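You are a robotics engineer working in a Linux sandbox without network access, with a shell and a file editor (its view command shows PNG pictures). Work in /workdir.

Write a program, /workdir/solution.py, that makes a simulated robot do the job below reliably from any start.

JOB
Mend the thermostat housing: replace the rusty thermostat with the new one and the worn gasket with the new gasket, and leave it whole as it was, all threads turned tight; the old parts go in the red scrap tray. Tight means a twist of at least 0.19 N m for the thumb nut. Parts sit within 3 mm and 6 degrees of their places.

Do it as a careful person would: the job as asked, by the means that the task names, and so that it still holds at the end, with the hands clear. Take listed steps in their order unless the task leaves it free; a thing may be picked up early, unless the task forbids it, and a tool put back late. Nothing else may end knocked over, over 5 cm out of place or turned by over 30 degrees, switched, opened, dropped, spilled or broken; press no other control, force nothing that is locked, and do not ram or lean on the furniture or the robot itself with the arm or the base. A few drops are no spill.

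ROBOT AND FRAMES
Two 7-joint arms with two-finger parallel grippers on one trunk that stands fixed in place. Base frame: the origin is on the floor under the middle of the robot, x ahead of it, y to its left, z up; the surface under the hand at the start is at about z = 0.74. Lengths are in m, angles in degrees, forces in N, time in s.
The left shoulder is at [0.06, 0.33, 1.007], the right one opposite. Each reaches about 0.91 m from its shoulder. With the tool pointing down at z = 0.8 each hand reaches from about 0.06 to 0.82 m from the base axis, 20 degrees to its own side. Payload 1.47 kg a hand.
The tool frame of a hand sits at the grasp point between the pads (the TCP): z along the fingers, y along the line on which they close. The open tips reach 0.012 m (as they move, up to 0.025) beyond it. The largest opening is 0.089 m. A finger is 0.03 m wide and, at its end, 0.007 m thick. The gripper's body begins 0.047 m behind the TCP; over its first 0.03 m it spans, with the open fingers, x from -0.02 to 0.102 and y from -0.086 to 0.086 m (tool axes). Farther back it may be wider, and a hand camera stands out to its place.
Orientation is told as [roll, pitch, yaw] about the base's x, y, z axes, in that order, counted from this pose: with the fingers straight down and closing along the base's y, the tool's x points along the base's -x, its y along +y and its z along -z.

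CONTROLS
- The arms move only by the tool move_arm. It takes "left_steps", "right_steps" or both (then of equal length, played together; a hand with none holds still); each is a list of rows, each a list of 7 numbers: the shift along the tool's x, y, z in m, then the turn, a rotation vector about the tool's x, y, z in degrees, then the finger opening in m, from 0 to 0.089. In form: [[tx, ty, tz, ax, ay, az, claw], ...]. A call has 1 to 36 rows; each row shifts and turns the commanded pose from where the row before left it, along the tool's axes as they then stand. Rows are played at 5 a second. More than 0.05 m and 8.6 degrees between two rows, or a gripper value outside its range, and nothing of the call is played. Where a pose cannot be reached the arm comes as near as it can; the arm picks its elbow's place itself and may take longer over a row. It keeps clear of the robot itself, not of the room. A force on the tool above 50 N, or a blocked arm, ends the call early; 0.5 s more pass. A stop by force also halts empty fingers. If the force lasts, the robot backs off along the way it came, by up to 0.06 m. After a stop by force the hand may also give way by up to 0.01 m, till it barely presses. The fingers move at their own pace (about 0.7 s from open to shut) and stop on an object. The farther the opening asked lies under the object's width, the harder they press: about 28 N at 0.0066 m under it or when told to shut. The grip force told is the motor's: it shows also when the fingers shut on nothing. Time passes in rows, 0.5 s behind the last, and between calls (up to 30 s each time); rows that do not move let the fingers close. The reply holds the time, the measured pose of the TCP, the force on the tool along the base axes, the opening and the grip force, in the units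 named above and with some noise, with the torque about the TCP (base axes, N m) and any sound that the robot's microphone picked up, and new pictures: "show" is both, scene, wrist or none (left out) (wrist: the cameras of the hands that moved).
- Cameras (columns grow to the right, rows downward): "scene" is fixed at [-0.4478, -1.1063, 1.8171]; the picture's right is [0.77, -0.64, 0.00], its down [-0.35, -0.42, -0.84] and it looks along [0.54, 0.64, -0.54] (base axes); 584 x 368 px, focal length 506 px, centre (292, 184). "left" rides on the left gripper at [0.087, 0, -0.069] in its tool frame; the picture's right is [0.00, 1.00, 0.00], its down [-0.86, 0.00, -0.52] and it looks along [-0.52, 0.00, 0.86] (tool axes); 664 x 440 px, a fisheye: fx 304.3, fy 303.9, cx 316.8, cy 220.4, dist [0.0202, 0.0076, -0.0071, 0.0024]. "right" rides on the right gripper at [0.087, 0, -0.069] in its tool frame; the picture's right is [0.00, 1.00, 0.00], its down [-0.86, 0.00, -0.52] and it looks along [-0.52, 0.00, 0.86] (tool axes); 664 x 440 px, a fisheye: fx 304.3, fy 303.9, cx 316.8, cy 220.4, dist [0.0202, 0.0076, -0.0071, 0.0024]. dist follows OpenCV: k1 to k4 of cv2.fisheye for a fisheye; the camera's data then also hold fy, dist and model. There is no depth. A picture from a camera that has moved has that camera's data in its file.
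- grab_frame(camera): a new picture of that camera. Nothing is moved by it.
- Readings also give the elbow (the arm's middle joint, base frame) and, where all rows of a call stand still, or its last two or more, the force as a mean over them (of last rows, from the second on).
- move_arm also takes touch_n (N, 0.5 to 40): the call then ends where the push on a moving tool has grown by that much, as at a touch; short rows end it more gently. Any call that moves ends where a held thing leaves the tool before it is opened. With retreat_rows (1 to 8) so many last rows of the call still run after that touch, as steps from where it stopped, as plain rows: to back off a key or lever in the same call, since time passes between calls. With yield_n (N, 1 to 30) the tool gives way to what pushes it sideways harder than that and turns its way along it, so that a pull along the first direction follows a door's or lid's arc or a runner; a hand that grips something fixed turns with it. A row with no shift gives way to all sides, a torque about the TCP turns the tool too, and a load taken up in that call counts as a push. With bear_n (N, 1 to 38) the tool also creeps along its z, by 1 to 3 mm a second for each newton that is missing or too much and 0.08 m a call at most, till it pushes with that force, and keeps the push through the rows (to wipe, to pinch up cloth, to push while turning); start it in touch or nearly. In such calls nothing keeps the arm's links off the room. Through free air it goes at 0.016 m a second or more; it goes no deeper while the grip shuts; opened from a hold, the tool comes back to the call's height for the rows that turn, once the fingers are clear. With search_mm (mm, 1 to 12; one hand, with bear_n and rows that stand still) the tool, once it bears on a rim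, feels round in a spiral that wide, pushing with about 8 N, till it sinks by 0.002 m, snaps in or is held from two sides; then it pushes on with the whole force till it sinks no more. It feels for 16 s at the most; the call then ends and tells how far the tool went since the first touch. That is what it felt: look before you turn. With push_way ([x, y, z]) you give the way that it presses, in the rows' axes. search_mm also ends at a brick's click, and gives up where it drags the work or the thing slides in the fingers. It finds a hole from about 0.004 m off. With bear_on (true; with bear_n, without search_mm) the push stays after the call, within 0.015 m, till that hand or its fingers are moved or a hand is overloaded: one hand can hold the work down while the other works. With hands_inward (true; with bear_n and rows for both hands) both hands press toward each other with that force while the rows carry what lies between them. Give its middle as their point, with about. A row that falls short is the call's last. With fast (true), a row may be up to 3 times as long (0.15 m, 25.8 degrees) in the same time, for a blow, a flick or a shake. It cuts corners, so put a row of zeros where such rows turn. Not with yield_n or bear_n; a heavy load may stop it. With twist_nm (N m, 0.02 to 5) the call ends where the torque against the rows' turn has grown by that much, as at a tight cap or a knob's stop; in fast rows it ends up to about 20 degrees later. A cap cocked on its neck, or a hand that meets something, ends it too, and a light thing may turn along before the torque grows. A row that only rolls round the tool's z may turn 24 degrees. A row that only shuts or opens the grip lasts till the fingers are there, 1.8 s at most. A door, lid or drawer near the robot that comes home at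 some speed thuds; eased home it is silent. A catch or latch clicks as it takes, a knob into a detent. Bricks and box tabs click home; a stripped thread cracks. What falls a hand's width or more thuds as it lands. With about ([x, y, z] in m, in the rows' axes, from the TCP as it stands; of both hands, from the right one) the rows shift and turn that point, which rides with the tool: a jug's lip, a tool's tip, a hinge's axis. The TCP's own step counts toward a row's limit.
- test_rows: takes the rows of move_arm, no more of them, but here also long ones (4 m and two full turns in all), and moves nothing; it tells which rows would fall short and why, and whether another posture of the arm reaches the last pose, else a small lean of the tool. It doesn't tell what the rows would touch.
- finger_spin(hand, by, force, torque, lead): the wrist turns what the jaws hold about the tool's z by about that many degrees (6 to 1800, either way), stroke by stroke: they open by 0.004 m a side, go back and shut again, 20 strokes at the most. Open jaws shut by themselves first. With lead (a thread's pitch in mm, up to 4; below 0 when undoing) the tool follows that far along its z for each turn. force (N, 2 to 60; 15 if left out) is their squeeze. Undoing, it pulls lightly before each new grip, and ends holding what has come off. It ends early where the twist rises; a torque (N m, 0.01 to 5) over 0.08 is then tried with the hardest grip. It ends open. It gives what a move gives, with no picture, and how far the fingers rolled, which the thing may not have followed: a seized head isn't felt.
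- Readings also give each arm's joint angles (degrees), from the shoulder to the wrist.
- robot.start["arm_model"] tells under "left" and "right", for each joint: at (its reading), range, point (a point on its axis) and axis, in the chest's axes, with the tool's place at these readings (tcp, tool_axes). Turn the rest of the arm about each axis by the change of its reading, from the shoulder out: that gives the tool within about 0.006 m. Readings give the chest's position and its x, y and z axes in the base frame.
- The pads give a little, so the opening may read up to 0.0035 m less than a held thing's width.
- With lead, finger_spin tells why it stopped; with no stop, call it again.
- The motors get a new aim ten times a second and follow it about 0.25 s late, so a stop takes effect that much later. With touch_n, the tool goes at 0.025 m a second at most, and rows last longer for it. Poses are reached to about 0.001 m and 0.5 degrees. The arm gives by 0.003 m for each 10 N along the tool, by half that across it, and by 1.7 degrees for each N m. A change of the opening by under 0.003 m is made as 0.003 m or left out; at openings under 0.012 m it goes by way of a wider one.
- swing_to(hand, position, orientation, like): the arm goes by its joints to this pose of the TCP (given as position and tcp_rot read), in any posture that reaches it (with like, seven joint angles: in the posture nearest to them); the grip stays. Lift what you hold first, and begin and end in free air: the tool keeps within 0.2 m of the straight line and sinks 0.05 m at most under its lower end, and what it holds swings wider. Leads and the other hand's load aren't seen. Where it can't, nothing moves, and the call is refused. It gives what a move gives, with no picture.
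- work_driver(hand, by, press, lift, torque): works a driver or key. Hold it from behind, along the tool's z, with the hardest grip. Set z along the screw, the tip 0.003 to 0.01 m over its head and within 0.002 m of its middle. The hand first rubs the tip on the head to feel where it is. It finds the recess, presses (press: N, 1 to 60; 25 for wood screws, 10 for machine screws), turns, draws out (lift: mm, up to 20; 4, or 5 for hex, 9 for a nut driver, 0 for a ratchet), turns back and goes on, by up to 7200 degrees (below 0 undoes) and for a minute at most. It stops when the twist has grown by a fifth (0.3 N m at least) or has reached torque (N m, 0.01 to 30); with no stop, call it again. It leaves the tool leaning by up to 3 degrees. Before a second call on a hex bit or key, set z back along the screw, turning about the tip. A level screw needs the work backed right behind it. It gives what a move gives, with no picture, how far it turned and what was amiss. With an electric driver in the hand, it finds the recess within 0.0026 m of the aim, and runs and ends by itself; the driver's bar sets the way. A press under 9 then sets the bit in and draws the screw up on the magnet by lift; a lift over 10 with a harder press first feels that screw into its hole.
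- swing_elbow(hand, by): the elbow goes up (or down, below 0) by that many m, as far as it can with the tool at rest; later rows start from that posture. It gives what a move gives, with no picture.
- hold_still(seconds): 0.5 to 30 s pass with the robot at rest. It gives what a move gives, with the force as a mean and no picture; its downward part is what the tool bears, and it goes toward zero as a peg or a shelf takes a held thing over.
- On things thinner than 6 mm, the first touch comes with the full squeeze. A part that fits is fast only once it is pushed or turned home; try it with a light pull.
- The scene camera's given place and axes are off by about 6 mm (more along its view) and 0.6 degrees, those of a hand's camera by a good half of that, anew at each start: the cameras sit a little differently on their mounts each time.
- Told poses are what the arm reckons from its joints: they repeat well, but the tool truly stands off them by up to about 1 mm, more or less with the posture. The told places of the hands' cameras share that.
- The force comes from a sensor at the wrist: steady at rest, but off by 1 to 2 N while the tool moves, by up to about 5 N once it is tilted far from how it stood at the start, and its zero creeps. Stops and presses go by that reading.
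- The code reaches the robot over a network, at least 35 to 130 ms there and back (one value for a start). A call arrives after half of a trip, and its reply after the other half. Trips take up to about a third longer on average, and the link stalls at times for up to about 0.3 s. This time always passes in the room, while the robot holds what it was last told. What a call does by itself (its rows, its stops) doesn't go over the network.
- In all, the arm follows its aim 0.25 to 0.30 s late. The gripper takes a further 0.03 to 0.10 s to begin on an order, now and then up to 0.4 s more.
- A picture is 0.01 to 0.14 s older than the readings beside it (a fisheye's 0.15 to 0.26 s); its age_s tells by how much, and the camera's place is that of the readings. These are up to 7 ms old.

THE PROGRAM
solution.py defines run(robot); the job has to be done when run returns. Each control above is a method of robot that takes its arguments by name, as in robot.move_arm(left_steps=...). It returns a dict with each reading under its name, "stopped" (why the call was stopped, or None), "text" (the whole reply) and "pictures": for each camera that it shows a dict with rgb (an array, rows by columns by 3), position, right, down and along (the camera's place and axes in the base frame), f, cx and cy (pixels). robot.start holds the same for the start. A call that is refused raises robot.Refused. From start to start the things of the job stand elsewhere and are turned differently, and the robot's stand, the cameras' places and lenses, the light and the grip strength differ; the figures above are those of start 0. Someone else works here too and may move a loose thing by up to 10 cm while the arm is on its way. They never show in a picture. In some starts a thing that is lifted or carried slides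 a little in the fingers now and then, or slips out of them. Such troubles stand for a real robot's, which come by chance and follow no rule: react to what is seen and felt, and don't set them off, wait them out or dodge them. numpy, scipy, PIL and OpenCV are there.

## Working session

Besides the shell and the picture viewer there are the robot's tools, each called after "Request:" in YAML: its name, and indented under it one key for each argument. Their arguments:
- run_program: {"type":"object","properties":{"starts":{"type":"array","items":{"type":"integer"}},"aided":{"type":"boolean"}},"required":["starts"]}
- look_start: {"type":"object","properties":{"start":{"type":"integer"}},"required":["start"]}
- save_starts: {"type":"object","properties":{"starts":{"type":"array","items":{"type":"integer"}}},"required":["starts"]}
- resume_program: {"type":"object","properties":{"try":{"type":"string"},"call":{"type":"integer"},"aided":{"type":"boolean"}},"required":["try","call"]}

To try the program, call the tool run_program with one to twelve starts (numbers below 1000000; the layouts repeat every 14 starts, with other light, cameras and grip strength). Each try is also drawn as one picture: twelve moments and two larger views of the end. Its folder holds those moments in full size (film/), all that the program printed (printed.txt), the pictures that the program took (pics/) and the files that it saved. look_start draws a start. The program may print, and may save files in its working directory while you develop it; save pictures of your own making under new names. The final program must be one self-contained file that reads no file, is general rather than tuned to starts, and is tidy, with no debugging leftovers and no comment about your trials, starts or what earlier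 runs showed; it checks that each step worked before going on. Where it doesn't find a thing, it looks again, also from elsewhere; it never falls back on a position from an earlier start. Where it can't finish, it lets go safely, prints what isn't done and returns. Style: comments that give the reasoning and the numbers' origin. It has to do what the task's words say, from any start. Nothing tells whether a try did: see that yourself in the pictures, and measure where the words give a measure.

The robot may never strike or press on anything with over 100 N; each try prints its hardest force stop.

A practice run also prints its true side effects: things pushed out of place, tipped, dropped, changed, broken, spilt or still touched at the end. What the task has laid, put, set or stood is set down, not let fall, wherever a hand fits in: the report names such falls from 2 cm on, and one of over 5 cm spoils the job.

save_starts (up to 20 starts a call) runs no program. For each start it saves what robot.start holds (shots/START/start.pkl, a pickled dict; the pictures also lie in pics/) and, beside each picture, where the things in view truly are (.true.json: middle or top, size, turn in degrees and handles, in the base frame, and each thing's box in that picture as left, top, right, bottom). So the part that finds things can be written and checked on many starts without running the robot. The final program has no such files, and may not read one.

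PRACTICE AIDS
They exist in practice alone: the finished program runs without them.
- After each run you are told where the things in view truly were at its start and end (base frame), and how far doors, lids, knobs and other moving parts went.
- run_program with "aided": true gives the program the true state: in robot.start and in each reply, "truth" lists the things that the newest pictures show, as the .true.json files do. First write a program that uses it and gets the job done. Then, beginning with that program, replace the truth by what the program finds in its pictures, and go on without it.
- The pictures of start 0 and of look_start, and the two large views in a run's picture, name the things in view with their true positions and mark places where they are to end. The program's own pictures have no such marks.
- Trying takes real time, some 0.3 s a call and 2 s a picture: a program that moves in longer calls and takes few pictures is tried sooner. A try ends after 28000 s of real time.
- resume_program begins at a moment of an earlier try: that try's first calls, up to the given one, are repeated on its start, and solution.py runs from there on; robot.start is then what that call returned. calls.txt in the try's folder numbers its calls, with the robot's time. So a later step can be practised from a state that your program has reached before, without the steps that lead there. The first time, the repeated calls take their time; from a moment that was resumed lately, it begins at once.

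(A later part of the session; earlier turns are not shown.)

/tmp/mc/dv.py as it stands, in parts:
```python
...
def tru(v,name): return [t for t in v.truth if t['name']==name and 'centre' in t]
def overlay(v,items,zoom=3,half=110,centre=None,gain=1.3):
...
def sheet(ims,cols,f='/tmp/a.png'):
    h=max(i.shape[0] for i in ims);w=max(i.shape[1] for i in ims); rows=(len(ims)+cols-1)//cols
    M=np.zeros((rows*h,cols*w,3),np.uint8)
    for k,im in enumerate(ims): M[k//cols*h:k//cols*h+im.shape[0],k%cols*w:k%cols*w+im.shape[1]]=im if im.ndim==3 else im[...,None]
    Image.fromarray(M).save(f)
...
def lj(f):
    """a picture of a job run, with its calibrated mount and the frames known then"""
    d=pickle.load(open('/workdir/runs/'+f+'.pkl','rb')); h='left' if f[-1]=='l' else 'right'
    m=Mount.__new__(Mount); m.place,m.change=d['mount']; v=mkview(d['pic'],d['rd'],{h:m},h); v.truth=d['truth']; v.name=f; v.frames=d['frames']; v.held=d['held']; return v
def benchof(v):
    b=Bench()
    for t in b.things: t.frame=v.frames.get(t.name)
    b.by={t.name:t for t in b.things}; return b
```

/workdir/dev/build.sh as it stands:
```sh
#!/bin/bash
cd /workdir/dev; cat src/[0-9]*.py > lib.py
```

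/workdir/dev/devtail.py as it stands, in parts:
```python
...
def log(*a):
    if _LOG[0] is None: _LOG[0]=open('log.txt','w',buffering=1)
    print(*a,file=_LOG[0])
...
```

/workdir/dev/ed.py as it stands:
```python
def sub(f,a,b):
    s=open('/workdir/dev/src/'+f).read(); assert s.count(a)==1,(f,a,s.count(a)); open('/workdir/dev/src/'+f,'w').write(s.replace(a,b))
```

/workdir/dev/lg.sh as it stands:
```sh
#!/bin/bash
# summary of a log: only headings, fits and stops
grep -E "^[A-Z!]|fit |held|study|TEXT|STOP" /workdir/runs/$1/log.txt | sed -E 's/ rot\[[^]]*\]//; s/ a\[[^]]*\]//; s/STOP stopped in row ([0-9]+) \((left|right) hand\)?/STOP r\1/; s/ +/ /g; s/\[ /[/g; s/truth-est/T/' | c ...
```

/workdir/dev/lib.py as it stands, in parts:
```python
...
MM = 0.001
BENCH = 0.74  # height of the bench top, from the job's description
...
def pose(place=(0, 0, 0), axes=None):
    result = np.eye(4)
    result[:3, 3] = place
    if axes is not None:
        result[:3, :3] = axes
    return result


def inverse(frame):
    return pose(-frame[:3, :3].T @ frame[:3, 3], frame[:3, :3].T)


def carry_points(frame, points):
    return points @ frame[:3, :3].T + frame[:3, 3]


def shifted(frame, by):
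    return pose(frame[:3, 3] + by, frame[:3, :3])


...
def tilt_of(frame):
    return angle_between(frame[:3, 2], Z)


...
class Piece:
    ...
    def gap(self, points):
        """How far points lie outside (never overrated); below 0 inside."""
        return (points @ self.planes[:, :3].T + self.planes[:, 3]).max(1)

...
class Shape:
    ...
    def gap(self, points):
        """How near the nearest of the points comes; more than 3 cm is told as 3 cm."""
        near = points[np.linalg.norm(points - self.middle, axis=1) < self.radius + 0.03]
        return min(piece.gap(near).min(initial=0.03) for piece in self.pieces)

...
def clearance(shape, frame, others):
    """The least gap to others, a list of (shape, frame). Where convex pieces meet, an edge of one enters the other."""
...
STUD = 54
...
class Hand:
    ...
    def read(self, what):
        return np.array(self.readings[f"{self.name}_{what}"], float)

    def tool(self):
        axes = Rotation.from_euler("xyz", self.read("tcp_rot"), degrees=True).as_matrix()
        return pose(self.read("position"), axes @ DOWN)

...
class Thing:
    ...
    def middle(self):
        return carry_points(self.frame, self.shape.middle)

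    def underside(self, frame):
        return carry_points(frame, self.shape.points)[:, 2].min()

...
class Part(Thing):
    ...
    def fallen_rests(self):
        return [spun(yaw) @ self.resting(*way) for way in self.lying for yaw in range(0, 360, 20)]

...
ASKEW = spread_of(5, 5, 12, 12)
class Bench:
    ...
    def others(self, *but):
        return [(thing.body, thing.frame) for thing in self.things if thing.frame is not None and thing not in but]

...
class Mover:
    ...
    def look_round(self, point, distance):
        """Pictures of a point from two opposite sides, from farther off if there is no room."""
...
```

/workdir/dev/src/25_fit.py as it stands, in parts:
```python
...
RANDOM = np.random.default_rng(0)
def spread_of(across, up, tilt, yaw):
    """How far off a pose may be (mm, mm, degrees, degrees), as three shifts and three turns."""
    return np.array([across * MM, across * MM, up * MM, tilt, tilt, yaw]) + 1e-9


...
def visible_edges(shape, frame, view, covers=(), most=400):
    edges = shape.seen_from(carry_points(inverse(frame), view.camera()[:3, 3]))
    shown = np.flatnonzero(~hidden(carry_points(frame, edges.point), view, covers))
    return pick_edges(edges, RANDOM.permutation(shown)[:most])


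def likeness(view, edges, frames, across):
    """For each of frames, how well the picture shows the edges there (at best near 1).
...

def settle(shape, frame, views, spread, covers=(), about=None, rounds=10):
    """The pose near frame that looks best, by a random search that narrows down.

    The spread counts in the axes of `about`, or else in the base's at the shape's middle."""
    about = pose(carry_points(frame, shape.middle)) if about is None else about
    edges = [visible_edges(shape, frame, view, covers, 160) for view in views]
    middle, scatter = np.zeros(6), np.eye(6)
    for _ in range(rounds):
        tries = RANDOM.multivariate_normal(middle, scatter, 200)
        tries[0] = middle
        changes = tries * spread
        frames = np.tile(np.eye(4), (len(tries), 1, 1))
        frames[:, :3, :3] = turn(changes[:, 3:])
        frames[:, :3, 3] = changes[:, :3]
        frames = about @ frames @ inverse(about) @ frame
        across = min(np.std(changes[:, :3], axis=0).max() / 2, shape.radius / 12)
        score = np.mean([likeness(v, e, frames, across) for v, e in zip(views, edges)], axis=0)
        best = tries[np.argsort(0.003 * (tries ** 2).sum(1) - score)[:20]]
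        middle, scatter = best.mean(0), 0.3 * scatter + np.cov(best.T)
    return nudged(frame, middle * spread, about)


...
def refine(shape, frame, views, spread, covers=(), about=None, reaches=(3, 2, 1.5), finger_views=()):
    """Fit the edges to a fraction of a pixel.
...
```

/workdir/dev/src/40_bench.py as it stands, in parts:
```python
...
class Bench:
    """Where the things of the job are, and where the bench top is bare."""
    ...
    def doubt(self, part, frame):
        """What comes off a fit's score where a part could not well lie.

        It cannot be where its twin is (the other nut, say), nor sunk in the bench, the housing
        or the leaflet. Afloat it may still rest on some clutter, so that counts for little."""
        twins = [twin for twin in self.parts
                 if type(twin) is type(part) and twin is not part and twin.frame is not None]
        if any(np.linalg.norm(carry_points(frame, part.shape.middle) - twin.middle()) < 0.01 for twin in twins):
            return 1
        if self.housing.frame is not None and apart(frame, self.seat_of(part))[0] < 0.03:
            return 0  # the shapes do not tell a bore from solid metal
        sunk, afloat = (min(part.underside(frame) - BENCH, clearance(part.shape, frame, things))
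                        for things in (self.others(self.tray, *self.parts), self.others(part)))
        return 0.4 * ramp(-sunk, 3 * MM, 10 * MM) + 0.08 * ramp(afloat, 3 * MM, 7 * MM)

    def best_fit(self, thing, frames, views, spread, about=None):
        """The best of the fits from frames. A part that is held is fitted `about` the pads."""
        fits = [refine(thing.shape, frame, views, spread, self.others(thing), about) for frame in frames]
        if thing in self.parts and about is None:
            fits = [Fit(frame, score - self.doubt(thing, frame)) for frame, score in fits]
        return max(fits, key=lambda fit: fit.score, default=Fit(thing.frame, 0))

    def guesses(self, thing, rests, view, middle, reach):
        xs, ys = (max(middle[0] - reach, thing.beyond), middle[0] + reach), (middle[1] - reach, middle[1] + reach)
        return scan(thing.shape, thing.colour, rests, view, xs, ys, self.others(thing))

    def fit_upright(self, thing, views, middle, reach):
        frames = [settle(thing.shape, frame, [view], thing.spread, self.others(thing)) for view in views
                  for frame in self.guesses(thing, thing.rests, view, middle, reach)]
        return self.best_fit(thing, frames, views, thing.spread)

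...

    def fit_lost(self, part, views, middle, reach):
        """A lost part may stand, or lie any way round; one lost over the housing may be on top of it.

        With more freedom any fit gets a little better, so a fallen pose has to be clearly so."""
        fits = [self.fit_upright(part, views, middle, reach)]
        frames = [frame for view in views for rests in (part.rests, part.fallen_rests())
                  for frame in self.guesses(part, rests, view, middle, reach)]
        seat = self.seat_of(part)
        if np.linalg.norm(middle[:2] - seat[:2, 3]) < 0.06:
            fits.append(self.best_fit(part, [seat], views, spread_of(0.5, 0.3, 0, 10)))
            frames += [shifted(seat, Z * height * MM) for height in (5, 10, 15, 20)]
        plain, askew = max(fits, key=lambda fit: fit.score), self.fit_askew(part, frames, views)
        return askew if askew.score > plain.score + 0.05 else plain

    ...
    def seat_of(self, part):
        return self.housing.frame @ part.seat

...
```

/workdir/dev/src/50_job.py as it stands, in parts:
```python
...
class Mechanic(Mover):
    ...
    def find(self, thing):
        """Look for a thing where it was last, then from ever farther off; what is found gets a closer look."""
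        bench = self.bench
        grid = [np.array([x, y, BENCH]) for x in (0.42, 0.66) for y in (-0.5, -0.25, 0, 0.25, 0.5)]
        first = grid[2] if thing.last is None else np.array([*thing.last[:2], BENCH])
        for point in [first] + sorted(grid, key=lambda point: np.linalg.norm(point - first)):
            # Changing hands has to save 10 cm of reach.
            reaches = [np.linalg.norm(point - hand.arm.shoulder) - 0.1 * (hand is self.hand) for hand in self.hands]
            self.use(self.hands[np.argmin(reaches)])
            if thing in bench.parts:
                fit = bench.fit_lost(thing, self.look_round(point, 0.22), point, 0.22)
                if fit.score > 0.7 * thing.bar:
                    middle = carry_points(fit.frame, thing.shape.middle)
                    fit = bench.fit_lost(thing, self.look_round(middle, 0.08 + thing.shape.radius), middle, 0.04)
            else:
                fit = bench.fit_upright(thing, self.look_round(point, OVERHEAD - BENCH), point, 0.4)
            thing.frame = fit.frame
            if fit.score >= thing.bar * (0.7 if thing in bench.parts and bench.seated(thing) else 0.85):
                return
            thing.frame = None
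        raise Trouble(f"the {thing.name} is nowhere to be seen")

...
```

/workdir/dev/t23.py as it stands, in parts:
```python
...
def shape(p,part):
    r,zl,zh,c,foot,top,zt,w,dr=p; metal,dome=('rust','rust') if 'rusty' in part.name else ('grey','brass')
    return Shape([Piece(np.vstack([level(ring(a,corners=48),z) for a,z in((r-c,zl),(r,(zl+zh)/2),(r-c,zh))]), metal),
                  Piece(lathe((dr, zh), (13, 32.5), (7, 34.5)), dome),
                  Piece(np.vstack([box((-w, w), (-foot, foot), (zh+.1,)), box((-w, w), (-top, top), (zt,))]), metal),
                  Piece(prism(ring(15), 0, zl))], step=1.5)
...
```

View /tmp/a.png

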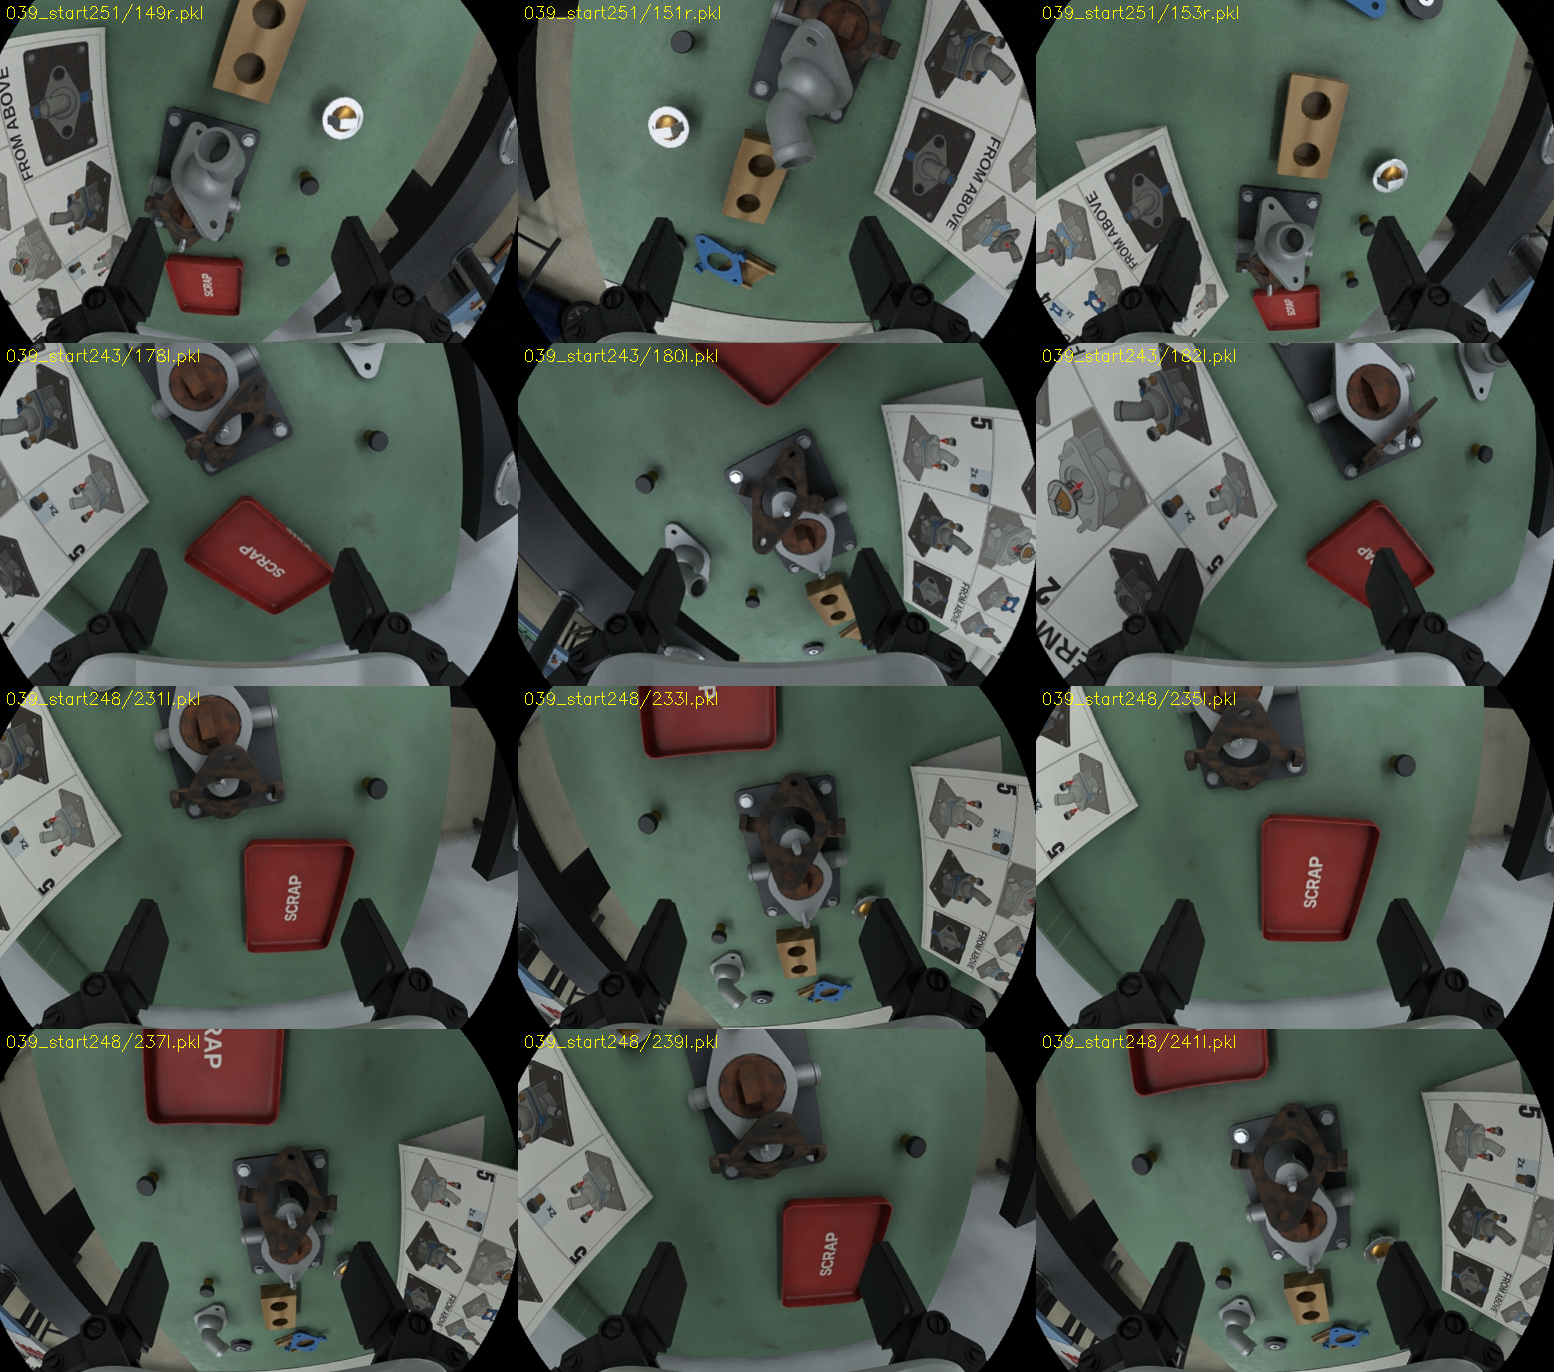

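```bash
cd /workdir/dev; python3 - <<'EOF'
from ed import sub
sub('25_fit.py','''def settle(shape,''','''def tumble(shape, places, views, most=12):
    """The likeliest poses of a shape whose origin is near one of places, turned any way.

    Of 1500 random turns, one is nearly always within 20 degrees of the true one."""
    found = []
    for axes in Rotation.random(1500, RANDOM).as_matrix():
        frames = np.tile(pose(axes=axes), (60 * len(places), 1, 1))
        frames[:, :3, 3] = RANDOM.normal(np.tile(places, (60, 1)), 0.01)
        score = sum(likeness(view, visible_edges(shape, frames[0], view, most=80), frames, shape.radius / 12)
                    for view in views)
        found.append((score.max(), frames[score.argmax()]))
    return [frame for _, frame in sorted(found, key=lambda pair: -pair[0])[:most]]


def settle(shape,''')
EOF
./build.sh; cat > t50.py <<'EOF'
from dv import *
cases=[('039_start251',('149r','151r'),'water outlet'),('039_start251',('153r','155r'),'water outlet'),('039_start243',('178l','180l'),'worn gasket'),('039_start243',('182l','184l'),'worn gasket'),('039_start248',('231l','233l'),'worn gasket'),('039_start248',('239l','241l'),'worn gasket')]
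ims=[]
for run,fs,name in cases:
    views=[lj(run+'/'+f) for f in fs]; b=benchof(views[0]); p=b.by[name]; p.frame=None
    T=[t for v in views for t in tru(v,name)][0]
    places=carry_points(b.housing.frame,np.array([(0,y,58) for y in(0,-STUD,STUD)])*MM)
    for rep in range(2):
        t0=time.time(); fr=tumble(p.shape,places,views); t1=time.time()
        err=lambda f:np.linalg.norm(carry_points(f,p.shape.middle)-T['centre'])*1e3
        print(run,fs,'%.0fs'%(t1-t0),' '.join('%.0f/%.0f'%(err(f),tilt_of(f)) for f in fr),'true tilt',T['tilt'])
        for spread in (ASKEW,ASKEW/2): fr=[settle(p.shape,f,views,spread,b.others(p)) for f in fr]
        fits=[refine(p.shape,f,views,ASKEW/2,b.others(p)) for f in fr]
        print('     %.0fs'%(time.time()-t1),' '.join('%.0f/%.0f s%.2f|'%(err(f.frame),tilt_of(f.frame),f.score) for f in fits))
    best=max(fits,key=lambda f:f.score); ims+=[overlay(v,[(p.shape,best.frame)],2,90) for v in views]
sheet(ims,4)
EOF
nproc; python3 t50.py
```

```text
2
039_start251 ('149r', '151r') 10s 75/109 19/63 63/103 20/93 10/56 56/53 78/162 3/66 172/78 12/50 69/55 6/96 true tilt 65
     3s 85/103 s0.30| 2/63 s0.50| 55/104 s0.31| 8/99 s0.31| 11/45 s0.27| 56/45 s0.23| 86/162 s0.30| 15/79 s0.35| 172/67 s0.31| 1/64 s0.52| 80/50 s0.27| 1/64 s0.52|
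039_start251 ('149r', '151r') 10s 18/64 8/66 27/46 37/34 4/43 112/82 29/49 98/132 19/69 2/83 59/99 17/53 true tilt 65
     3s 1/65 s0.50| 2/63 s0.50| 27/37 s0.30| 43/30 s0.23| 3/43 s0.28| 119/65 s0.32| 16/62 s0.27| 94/132 s0.28| 1/64 s0.52| 11/77 s0.33| 55/105 s0.32| 16/49 s0.31|
039_start251 ('153r', '155r') 9s 35/56 82/140 34/101 56/44 10/68 79/136 91/121 82/141 105/138 23/26 39/109 27/104 true tilt 65
     3s 32/57 s0.30| 71/132 s0.38| 24/112 s0.33| 55/45 s0.25| 16/76 s0.35| 77/125 s0.39| 88/82 s0.26| 77/125 s0.40| 113/148 s0.34| 35/29 s0.27| 47/106 s0.29| 22/105 s0.31|
039_start251 ('153r', '155r') 9s 49/18 8/31 34/95 39/12 76/142 31/86 76/163 40/45 33/54 37/62 65/162 53/112 true tilt 65
     3s 49/37 s0.24| 8/28 s0.30| 41/73 s0.32| 36/3 s0.27| 67/135 s0.40| 36/86 s0.28| 67/167 s0.32| 45/41 s0.29| 29/43 s0.32| 36/72 s0.24| 69/118 s0.37| 56/117 s0.28|
039_start243 ('178l', '180l') 9s 7/113 17/127 9/59 6/57 9/123 24/84 6/119 3/114 18/95 17/131 17/66 28/96 true tilt 59
     3s 8/121 s0.60| 8/121 s0.61| 3/63 s0.26| 1/58 s0.63| 6/115 s0.25| 27/83 s0.24| 8/121 s0.61| 8/121 s0.60| 25/93 s0.31| 8/121 s0.60| 1/58 s0.64| 26/101 s0.26|
039_start243 ('178l', '180l') 9s 8/118 3/57 9/123 6/118 12/44 7/110 17/102 92/108 25/95 6/63 26/100 74/74 true tilt 59
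     3s 8/121 s0.60| 1/58 s0.64| 8/121 s0.59| 6/116 s0.25| 1/58 s0.63| 8/121 s0.60| 17/102 s0.28| 89/110 s0.24| 17/94 s0.29| 4/66 s0.24| 22/90 s0.42| 85/73 s0.20|
039_start243 ('182l', '184l') 9s 10/118 29/135 32/74 27/106 8/115 19/112 23/71 11/122 51/45 88/135 47/68 10/132 true tilt 59
     3s 8/122 s0.62| 31/142 s0.25| 32/76 s0.36| 21/100 s0.29| 18/115 s0.43| 13/114 s0.39| 17/72 s0.36| 11/116 s0.36| 65/52 s0.46| 79/124 s0.27| 57/76 s0.26| 8/122 s0.60|
039_start243 ('182l', '184l') 9s 7/56 53/65 8/118 18/125 7/121 11/116 16/77 8/124 22/107 47/138 32/92 8/57 true tilt 59
     3s 1/58 s0.67| 61/66 s0.27| 8/122 s0.62| 8/122 s0.61| 8/122 s0.62| 19/112 s0.35| 18/89 s0.30| 9/120 s0.43| 17/114 s0.40| 54/145 s0.27| 34/99 s0.30| 10/62 s0.39|
039_start248 ('231l', '233l') 9s 8/131 6/133 4/128 71/75 79/105 12/127 12/62 6/128 8/135 6/88 21/155 10/74 true tilt 46
     3s 7/134 s0.64| 7/134 s0.63| 7/134 s0.65| 65/79 s0.23| 85/104 s0.26| 7/134 s0.65| 2/46 s0.69| 7/134 s0.64| 7/134 s0.63| 3/91 s0.25| 7/134 s0.64| 2/46 s0.69|
039_start248 ('231l', '233l') 9s 11/51 1/123 5/139 12/140 9/127 15/53 5/128 10/60 5/158 9/53 13/134 11/143 true tilt 46
     3s 2/46 s0.69| 7/134 s0.63| 7/134 s0.65| 7/134 s0.65| 7/134 s0.65| 2/46 s0.70| 7/134 s0.63| 2/46 s0.70| 7/134 s0.64| 2/46 s0.70| 7/134 s0.65| 7/134 s0.65|
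039_start248 ('239l', '241l') 9s 3/45 7/48 4/48 10/141 12/135 4/63 8/122 11/109 6/55 8/120 4/112 14/43 true tilt 46
     3s 2/46 s0.70| 2/46 s0.68| 2/46 s0.69| 7/133 s0.32| 7/134 s0.64| 2/46 s0.69| 7/134 s0.64| 3/112 s0.35| 2/46 s0.68| 7/134 s0.65| 7/134 s0.64| 2/46 s0.67|
039_start248 ('239l', '241l') 10s 7/137 10/127 9/37 4/54 4/140 13/133 18/60 9/123 6/124 12/57 7/70 5/40 true tilt 46
     3s 7/134 s0.64| 7/134 s0.66| 2/46 s0.69| 2/46 s0.69| 7/134 s0.65| 7/134 s0.64| 2/46 s0.69| 7/134 s0.66| 7/134 s0.64| 2/46 s0.67| 2/46 s0.69| 2/47 s0.34|
```

```bash
cd /workdir/dev; python3 - <<'EOF'
from ed import sub
sub('25_fit.py','views, most=12):','views, most=30):')
sub('40_bench.py','''            return 0  # the shapes do not tell a bore from solid metal
        sunk, afloat = (min(part.underside(frame) - BENCH, clearance(part.shape, frame, things))
                        for things in (self.others(self.tray, *self.parts), self.others(part)))
''','''            return 0  # the shapes do not tell a bore from solid metal
        # Only the part's own edges count as sunk, since a stud may reach into its hollow.
        height, edges = part.underside(frame) - BENCH, carry_points(frame, part.shape.wire)
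        sunk = min([height] + [shape.gap(carry_points(inverse(where), edges))
                               for shape, where in self.others(self.tray, *self.parts)])
        afloat = min(height, clearance(part.shape, frame, self.others(part)))
''')
sub('40_bench.py','''    def fit_lost(self, part, views, middle, reach):
        """A lost part may stand, or lie any way round; one lost over the housing may be on top of it.

        With more freedom any fit gets a little better, so a fallen pose has to be clearly so."""
        fits = [self.fit_upright(part, views, middle, reach)]
        frames = [frame for view in views for rests in (part.rests, part.fallen_rests())
                  for frame in self.guesses(part, rests, view, middle, reach)]
        seat = self.seat_of(part)
        if np.linalg.norm(middle[:2] - seat[:2, 3]) < 0.06:
            fits.append(self.best_fit(part, [seat], views, spread_of(0.5, 0.3, 0, 10)))
            frames += [shifted(seat, Z * height * MM) for height in (5, 10, 15, 20)]
''','''    def fit_lost(self, part, views, middle, reach, hints=()):
        """A lost part may stand or lie any way round. Near the housing it may be on top, or hang on a stud.

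        With more freedom any fit gets a little better, so a fallen pose has to be clearly so."""
        fits = [self.fit_upright(part, views, middle, reach)]
        frames = [*hints] + [frame for view in views for rests in (part.rests, part.fallen_rests())
                             for frame in self.guesses(part, rests, view, middle, reach)]
        seat = self.seat_of(part)
        if np.linalg.norm(middle[:2] - seat[:2, 3]) < 0.06:
            fits.append(self.best_fit(part, [seat], views, spread_of(0.5, 0.3, 0, 10)))
            frames += [shifted(seat, Z * height * MM) for height in (5, 10, 15, 20)]
        if np.linalg.norm((middle - self.housing.middle())[:2]) < 0.15:
            flange = np.array([(0, y, 60) for y in (0, -STUD, STUD)]) * MM
            frames += tumble(part.shape, carry_points(self.housing.frame, flange), views)
''')
sub('50_job.py','''        grid = [np.array([x, y, BENCH]) for x in (0.42, 0.66) for y in (-0.5, -0.25, 0, 0.25, 0.5)]
''','''        grid = [np.array([x, y, BENCH]) for x in (0.42, 0.66) for y in (-0.5, -0.25, 0, 0.25, 0.5)]
        grid += [bench.housing.middle()] if thing in bench.parts else []
''')
sub('50_job.py','''                    fit = bench.fit_lost(thing, self.look_round(middle, 0.08 + thing.shape.radius), middle, 0.04)
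''','''                    views = self.look_round(middle, 0.08 + thing.shape.radius)
                    fit = bench.fit_lost(thing, views, middle, 0.04, [fit.frame])
''')
EOF
./build.sh; cat src_bak6/[0-9]*.py > lib_old.py
cat > t51.py <<'EOF'
"""replay the first looks of every saved search for a lost part, old against new code"""
from dv import *
import re,lib_old
cases=[]
for f in sorted(glob.glob('/workdir/runs/03[0-79]_start*/log.txt')):
    run=f.split('/')[3]; L=open(f).read().split('\n')
    for i,l in enumerate(L):
        if l.startswith('FIND') and l[5:] not in('housing','leaflet','scrap tray'):
            pics=[]
            for m in L[i+1:]:
                if re.match('PICK|FIND|STAND|END|CHECK|!!!',m) or len(pics)==4: break
                r=re.match(r'\s+(\d+)\s+[\d.]+ (.) .*show=wrist',m)
                if r: pics.append('%s/%03d%s'%(run,int(r[1]),r[2]))
            if len(pics)>=2: cases.append((l[5:],pics))
k0,n=int(sys.argv[1]),int(sys.argv[2]); print(len(cases))
for name,pics in cases[k0::n]:
    for stage,pp in enumerate((pics[:2],pics[2:4])):
        if len(pp)<2: continue
        views=[lj(p) for p in pp]
        if views[0].truth is None: continue
        b=benchof(views[0]); H=b.housing.middle()
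        # where the two tools point
        A=sum(np.eye(3)-np.outer(v.tool[:3,2],v.tool[:3,2]) for v in views)
        v=views[0]; middle=v.tool[:3,3]+v.tool[:3,2]*(v.tool[2,3]-BENCH-0.02*stage)/-v.tool[2,2]
        if np.linalg.norm((middle-H)[:2])>0.15: continue
        others=[t.middle() for t in b.nuts if t.name!=name and t.frame is not None]
        T=[t for v in views for t in tru(v,'thumb nut' if 'nut' in name else name) if not any(np.linalg.norm(o-t['centre'])<0.01 for o in others) or 'nut' not in name]
        out=[]
        for M in(lib_old,lib):
            b=M.Bench()
            for t in b.things: t.frame=views[0].frames.get(t.name)
            p=next(t for t in b.things if t.name==name); p.frame=None; t0=time.time()
            fit=b.fit_lost(p,views,middle,0.04 if stage else 0.22)
            e=np.linalg.norm(carry_points(fit.frame,p.shape.middle)-T[0]['centre'])*1e3 if T and fit.frame is not None else np.nan
            out.append('s%.2f err %3.0f tilt %3.0f %2.0fs'%(fit.score/p.bar,e,tilt_of(fit.frame) if fit.frame is not None else -1,time.time()-t0))
        print('%-20s %-17s'%(pp[0],name),stage,'z %.0f tilt %3.0f'%(T[0]['centre'][2]*1e3,T[0]['tilt']) if T else 'no truth      ',' | '.join(out),flush=True)
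EOF
(OMP_NUM_THREADS=1 OPENBLAS_NUM_THREADS=1 python3 t51.py 0 2 > /tmp/t51a.txt 2>&1 &); OMP_NUM_THREADS=1 OPENBLAS_NUM_THREADS=1 timeout 3000 python3 t51.py 1 2 > /tmp/t51b.txt 2>&1; cat /tmp/t51a.txt /tmp/t51b.txt
```

```text
Still running in the background as job /tmp/bash_jobs.1000/88749e8a1abe (pid 13520).
```

```bash
cd /workdir/dev; ./lg.sh 039_start249 190 | awk '/INJECT right/{f=1} f&&n<110{print; n++}' | grep -v "s0\.[0-4]\|s-0" | cut -c1-190; cat /tmp/t51a.txt /tmp/t51b.txt
```

```text
INJECT right thumb nut
 114 239.0 l 12r d[-160.2 -61.9 45.4] -> [529.5 -119.2 868.6] w15.3 F[0.4 0.1 0. ] T0.02 J7 105 STOP r6: the held thing left the tool; the commanded pose is now the 
!!! Mishap set_down it slipped out of the fingers
FREE_HAND
FIND right thumb nut
PARK
 fit right thumb nut s0.68 [532.6 -110.7 749.8] yaw -92.5 tilt 81.5 | T [-0.6 0.7 2.2] yaw 232 tilt 80
 fit right thumb nut s0.78 [532.6 -110.2 750.9] yaw -65.3 tilt 78.2 | T [-0.6 0.2 1.1] yaw 232 tilt 80
STAND_UP right thumb nut
PICK right thumb nut ('right', 'waist', 'tool tilt 20', 'goal', array([470., -200., 740.]), 'tilt 0')
 study right [-1.22 -2.09 -3.78 -0.12 0.34 -0.02] [595.4 19.9 782.6] yaw -0.1 tilt 0.1 | T [-0.4 0.1 27.4] yaw 0 tilt 0
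 fit right thumb nut s0.58 [532.4 -109.7 750.9] yaw -65.3 tilt 78.2 | T [-0.4 -0.3 1.1] yaw 232 tilt 80
 fit right thumb nut s0.60 [532.3 -109.2 750.6] yaw -65.3 tilt 78.2 | T [-0.3 -0.8 1.4] yaw 232 tilt 80
 139 303.8 r 9r d[15.4 0.1 42.3] touch_n=5 -> [533.8 -126.1 799.4] w40.0 F[-0.3 -0.2 2.2] T0.00 J7 77 STOP r7: the force on the tool changed by as much as was asked; the 
!!! Mishap pick something is in the way of the fingers
FREE_HAND
FIND right thumb nut
 fit right thumb nut s0.74 [532.4 -111. 752.8] yaw -73.1 tilt 76.2 | T [-0.4 1. -0.8] yaw 232 tilt 80
 fit right thumb nut s0.75 [532.5 -110.4 752. ] yaw -104.6 tilt 78.3 | T [-0.5 0.4 0. ] yaw 232 tilt 80
PICK right thumb nut ('right', 'waist', 'tool tilt 40', 'goal', array([470., -200., 740.]), 'tilt 0')
 fit right thumb nut s0.64 [532.3 -110.2 752. ] yaw -104.6 tilt 78.3 | T [-0.3 0.2 0. ] yaw 232 tilt 80
 fit right thumb nut s0.64 [532.3 -110.2 752. ] yaw -104.6 tilt 78.3 | T [-0.3 0.2 -0. ] yaw 232 tilt 80
 157 345.8 r 9r d[-29. 0.1 34.4] touch_n=5 -> [534.1 -132. 797.2] w40.0 F[0.1 0.5 0.2] T0.01 J7 -130 STOP r8: the force on the tool changed by as much as was asked; the 
!!! Mishap pick something is in the way of the fingers
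FREE_HAND
FIND right thumb nut
 fit right thumb nut s0.74 [532.5 -110.9 753.3] yaw -38.6 tilt 76.0 | T [-0.5 0.9 -1.3] yaw 232 tilt 80
 fit right thumb nut s0.77 [532.3 -110.3 751.4] yaw -79.8 tilt 78.5 | T [-0.3 0.3 0.6] yaw 232 tilt 80
PICK right thumb nut ('right', 'waist', 'tool tilt 33', 'goal', array([470., -185., 749.]), 'tilt 80')
 fit right thumb nut s0.65 [532.1 -110.1 751.4] yaw -30.4 tilt 78.5 | T [-0.1 0.1 0.6] yaw 232 tilt 80
 fit right thumb nut s0.67 [532.1 -110.1 751.3] yaw -30.4 tilt 78.5 | T [-0.1 0.1 0.7] yaw 232 tilt 80
 173 414.9 r 5r d[-4.9 0. 8.7] touch_n=3 -> [527.3 -130.8 783.6] w39.6 F[0.1 0.2 0.3] T0.03 J7 -145 STOP r3: the force on the tool changed by as much as was asked; the 
!!! Mishap pick something is in the way of the fingers
FREE_HAND
FIND right thumb nut
 fit right thumb nut s0.79 [532.1 -110.7 752.7] yaw -85.9 tilt 76.3 | T [-0.1 0.7 -0.7] yaw 232 tilt 80
 fit right thumb nut s0.82 [532.3 -110.3 751.3] yaw -29.9 tilt 78.3 | T [-0.3 0.3 0.7] yaw 232 tilt 80
PICK right thumb nut ('right', 'waist', 'tool tilt 33', 'goal', array([470., -185., 749.]), 'tilt 80')
 fit right thumb nut s0.63 [532.3 -110.9 751.3] yaw -77.4 tilt 78.3 | T [-0.3 0.9 0.7] yaw 232 tilt 80
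 fit right thumb nut s0.65 [532.3 -109. 751.3] yaw -77.4 tilt 78.3 | T [-0.3 -1. 0.7] yaw 232 tilt 80
 191 486.1 r 9r d[-22.3 -0.2 39.1] touch_n=5 -> [542.1 -129.7 792.9] w40.0 F[0.2 0. 0.1] T-0.01 J7 -102 STOP r9: the force on the tool changed by as much as was asked; the 
!!! Mishap pick something is in the way of the fingers
FREE_HAND
FIND right thumb nut
 fit right thumb nut s0.75 [532.2 -110.6 752.3] yaw -32.0 tilt 77.2 | T [-0.2 0.6 -0.3] yaw 232 tilt 80
 fit right thumb nut s0.81 [532.5 -110.4 751.6] yaw -21.5 tilt 78.5 | T [-0.5 0.4 0.4] yaw 232 tilt 80
PICK right thumb nut ('right', 'waist', 'tool tilt 10', 'goal', array([470., -185., 749.]), 'tilt 80')
 fit right thumb nut s0.74 [532.3 -110.4 751.6] yaw -21.5 tilt 78.5 | T [-0.3 0.4 0.4] yaw 232 tilt 80
 fit right thumb nut s0.77 [532.3 -109.9 751.5] yaw -21.5 tilt 78.5 | T [-0.3 -0.1 0.5] yaw 232 tilt 80
SET_DOWN right thumb nut
 fit right thumb nut s0.76 [469.8 -198.6 806.6] yaw -18.2 tilt 82.0 | T [0.2 -0.4 -0.6] yaw 235 tilt 81
 held [25.5 -0.2 27.3] [0.4 1.9 -0. ] nominal [23.8 0. 27.4]
 217 569.0 r 10r d[-2.3 -0. 13.8] touch_n=2.5 -> [470.3 -215.2 772. ] w25.6 F[0.5 0.3 0.5] T0.00 J7 -95 STOP r8: the force on the tool changed by as much as was asked; the 
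FIND right thumb nut
 fit right thumb nut s0.78 [470.2 -201.2 751.6] yaw -21.1 tilt 84.0 | T [-0.2 0.2 0.4] yaw 228 tilt 80
 fit right thumb nut s0.79 [470.5 -201.3 751.5] yaw -19.9 tilt 78.3 | T [-0.5 0.3 0.5] yaw 228 tilt 80
PICK right thumb nut ('right', 'waist', 'tool tilt 30', 'goal', array([420., 20., 740.]), 'tilt 0')
 fit right thumb nut s0.67 [470.1 -201.3 751.5] yaw -19.9 tilt 78.3 | T [-0.1 0.3 0.5] yaw 228 tilt 80
 fit right thumb nut s0.70 [470.1 -200.7 750.9] yaw -19.9 tilt 78.3 | T [-0.1 -0.3 1.1] yaw 228 tilt 80
SET_DOWN right thumb nut
INJECT right thumb nut
!!! Mishap set_down it slipped out of the fingers
FREE_HAND
FIND right thumb nut
 fit right thumb nut s0.78 [493.7 -94.7 749.7] yaw -0.6 tilt 74.8 | T [0.3 -0.3 2.3] yaw 125 tilt 79
 fit right thumb nut s0.77 [494. -95. 751.5] yaw -36.3 tilt 78.7 | T [0. 0. 0.5] yaw 125 tilt 79
PICK right thumb nut ('right', 'waist', 'tool tilt 20', 'goal', array([470., -200., 740.]), 'tilt 0')
 fit right thumb nut s0.73 [494.2 -95.3 751.5] yaw -36.3 tilt 78.7 | T [-0.2 0.3 0.5] yaw 125 tilt 79
 fit right thumb nut s0.75 [493.9 -94.7 750.9] yaw -36.3 tilt 78.7 | T [0.1 -0.3 1.1] yaw 125 tilt 79
SET_DOWN right thumb nut
REFUSED swing_to it found no way there; nothing moved {'position': array([0.47, -0.21, 0.86]), 'orientation': array([0. , 58.65, -75. ]), 'like': array([-9.28, 20.99, 0. , 121.54, 52.63, 78.
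 fit right thumb nut s0.60 [469.9 -200.6 809.4] yaw 110.8 tilt 0.2 | T [0.1 -0.4 -0.4] yaw -42 tilt 1
 fit right thumb nut s0.81 [469.1 -198. 808.7] yaw 110.6 tilt 12.7 | T [0.9 -3. 0.3] yaw -42 tilt 1
 held [-20. -0. 36.7] [-0.5 12.8 0. ] nominal [-21.9 -0. 31.3]
 268 690.3 r 10r d[-10.1 0.1 9.7] touch_n=2.5 -> [473.4 -211.9 781. ] w25.6 F[0.2 -0.3 0.2] T-0.03 J7 -146 STOP r7: the force on the tool changed by as much as was asked; the 
 fit right thumb nut s0.76 [471.4 -206.5 755. ] yaw 111.0 tilt 0.0 | T [0.6 0.5 1. ] yaw -41 tilt 0
PICK water outlet ('right', 0, 'tool tilt 0', 'goal', array([370., 30., 740.]), 'tilt 0')
SET_DOWN water outlet
 fit water outlet s0.64 [373.8 29.7 842.9] yaw -0.6 tilt 0.2 | T [0.2 0.3 -0.9] yaw 0 tilt 0
 fit water outlet s0.64 [373.7 29.4 842.9] yaw -0.4 tilt 0.4 | T [0.3 0.6 -0.9] yaw 0 tilt 0
 held [3.1 -0.1 64.6] [-0. -0.1 0.5] nominal [3. 0. 65.]
 287 719.6 r 10r d[-0. 0. 14.] touch_n=2.5 -> [373.1 29.9 805.5] w34.0 F[0.4 0.1 -2.5] T-0.01 J7 -130 STOP r7: the force on the tool changed by as much as was asked; the 
 fit water outlet s0.58 [374.1 29.6 788. ] yaw 0.3 tilt 0.0 | T [-0.1 0.4 -1. ] yaw 0 tilt 0
 fit water outlet s0.58 [374.1 29.7 788. ] yaw 0.3 tilt 0.0 | T [-0.1 0.3 -1. ] yaw 0 tilt 0
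PICK worn gasket ('right', 0, 'tool tilt 0', 'goal', array([496., 274., 744.]), 'tilt 0')
 fit worn gasket s0.65 [595.2 19.8 810.2] yaw 0.1 tilt 0.1 | T [-0.2 0.2 -0.2] yaw 0 tilt 0
 fit worn gasket s0.65 [595.2 19.8 810.2] yaw 0.1 tilt 0.2 | T [-0.2 0.2 -0.2] yaw 0 tilt 0
SET_DOWN worn gasket
 fit worn gasket s0.71 [497. 274.2 804.2] yaw 31.1 tilt 0.5 | T [-0. -0.2 -0.2] yaw 31 tilt 0
 fit worn gasket s0.70 [497.3 273.8 804.1] yaw 30.9 tilt 0.9 | T [-0.3 0.2 -0.1] yaw 31 tilt 0
 held [52.1 0.3 26.9] [-0.2 -0.5 0.2] nominal [51.5 -0. 26. ]
 fit scrap tray s0.57 [484.2 297.5 751.5] yaw 121.9 tilt 0.0 | T [-0.2 0.5 0.5] yaw 31 tilt 0
177
030_start1/125r      right thumb nut   1 z 760 tilt 147 s1.14 err   1 tilt 149  3s | s1.14 err   1 tilt 149 15s
030_start1/192r      water outlet      0 z 779 tilt  83 s1.10 err   1 tilt  83 12s | s1.09 err 265 tilt 177 28s
031_start0/165l      water outlet      0 z 855 tilt   0 s0.99 err   1 tilt   0 11s | s0.98 err   1 tilt   0 28s
031_start0/169l      water outlet      1 z 855 tilt   0 s1.00 err   1 tilt   0  6s | s1.00 err   1 tilt   0 24s
031_start0/230l      worn gasket       0 z 755 tilt   1 s1.45 err   1 tilt   1  6s | s1.45 err   1 tilt   1 23s
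031_start0/234l      worn gasket       1 z 755 tilt   1 s1.36 err   1 tilt   2  6s | s1.36 err   1 tilt   1 22s
031_start0/257l      worn gasket       0 z 750 tilt   5 s1.34 err   1 tilt   3  6s | s1.33 err   1 tilt   4 22s
031_start0/261l      worn gasket       1 z 750 tilt   5 s1.32 err   0 tilt   5  5s | s1.32 err   0 tilt   5 22s
031_start0/273l      worn gasket       0 z 750 tilt   5 s1.37 err   1 tilt   5  6s | s1.37 err   1 tilt   5 22s
031_start0/277l      worn gasket       1 z 750 tilt   5 s1.33 err   1 tilt   5  5s | s1.35 err   1 tilt   5 22s
031_start0/289l      worn gasket       0 z 750 tilt   5 s1.39 err   1 tilt   5  6s | s1.36 err   1 tilt   5 22s
031_start0/293l      worn gasket       1 z 750 tilt   5 s1.33 err   0 tilt   4  5s | s1.33 err   1 tilt   5 21s
031_start0/305l      worn gasket       0 z 750 tilt   5 s1.34 err   1 tilt   6  6s | s1.33 err   1 tilt   6 22s
031_start0/309l      worn gasket       1 z 750 tilt   5 s1.36 err   0 tilt   5  5s | s1.37 err   0 tilt   5 20s
031_start0/321l      worn gasket       0 z 750 tilt   5 s1.37 err   1 tilt   5  6s | s1.37 err   1 tilt   5 24s
031_start0/325l      worn gasket       1 z 750 tilt   5 s1.31 err   0 tilt   4  7s | s1.32 err   0 tilt   4 25s
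031_start10/141l     water outlet      1 z 787 tilt   0 s1.52 err   1 tilt   0  5s | s1.50 err   1 tilt   0 21s
031_start10/203l     rusty thermostat  0 z 798 tilt   0 s1.18 err   3 tilt   6 11s | s1.18 err   3 tilt   6 28s
031_start10/207l     rusty thermostat  1 z 798 tilt   0 s1.12 err   1 tilt   0  1s | s1.12 err   1 tilt   0 17s
031_start11/064l     left thumb nut    0 z 841 tilt   0 s1.01 err   1 tilt   1  5s | s1.09 err   5 tilt  28 17s
177
031_start0/068l      left thumb nut    1 z 752 tilt  80 s1.25 err   0 tilt  78  3s | s1.26 err   0 tilt  78 14s
031_start0/206l      worn gasket       0 z 810 tilt   0 s1.17 err   1 tilt   0  7s | s1.17 err   1 tilt   0 23s
031_start0/210l      worn gasket       1 z 810 tilt   0 s1.16 err   1 tilt   0  3s | s1.15 err   1 tilt   0 19s
031_start0/249l      worn gasket       0 z 750 tilt   5 s1.33 err   1 tilt   5  6s | s1.35 err   1 tilt   5 21s
031_start0/253l      worn gasket       1 z 750 tilt   5 s1.33 err   1 tilt   5  5s | s1.36 err   1 tilt   5 21s
031_start0/265l      worn gasket       0 z 750 tilt   5 s1.36 err   1 tilt   5  6s | s1.36 err   1 tilt   6 23s
031_start0/269l      worn gasket       1 z 750 tilt   5 s1.34 err   1 tilt   5  5s | s1.34 err   1 tilt   4 22s
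031_start0/281l      worn gasket       0 z 750 tilt   5 s1.39 err   1 tilt   5  6s | s1.38 err   1 tilt   5 23s
031_start0/285l      worn gasket       1 z 750 tilt   5 s1.32 err   0 tilt   4  6s | s1.33 err   0 tilt   4 23s
031_start0/297l      worn gasket       0 z 750 tilt   5 s1.36 err   1 tilt   4  6s | s1.37 err   1 tilt   4 22s
031_start0/301l      worn gasket       1 z 750 tilt   5 s1.32 err   1 tilt   5  5s | s1.31 err   1 tilt   5 22s
031_start0/313l      worn gasket       0 z 750 tilt   5 s1.34 err   1 tilt   5  6s | s1.37 err   1 tilt   5 21s
031_start0/317l      worn gasket       1 z 750 tilt   5 s1.34 err   0 tilt   5  5s | s1.32 err   0 tilt   5 21s
031_start0/329l      worn gasket       0 z 750 tilt   5 s1.38 err   1 tilt   6  6s | s1.38 err   1 tilt   6 21s
031_start0/333l      worn gasket       1 z 750 tilt   5 s1.34 err   0 tilt   5  5s | s1.33 err   0 tilt   5 19s
031_start10/179l     rusty thermostat  0 z 798 tilt   0 s1.17 err   2 tilt   2 11s | s1.18 err   2 tilt   2 33s
031_start10/183l     rusty thermostat  1 z 798 tilt   0 s1.11 err   1 tilt   0  4s | s1.11 err   1 tilt   0 22s
031_start10/245r     new thermostat    0 z 763 tilt   0 s1.45 err   0 tilt   0  9s | s1.45 err   0 tilt   0 24s
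031_start10/249r     new thermostat    1 z 763 tilt   0 s1.47 err   0 tilt   0  6s | s1.47 err   0 tilt   0 21s
031_start11/095l     left thumb nut    0 z 756 tilt 180 s1.28 err   1 tilt 178  6s | s1.28 err   1 tilt 178 16s
```

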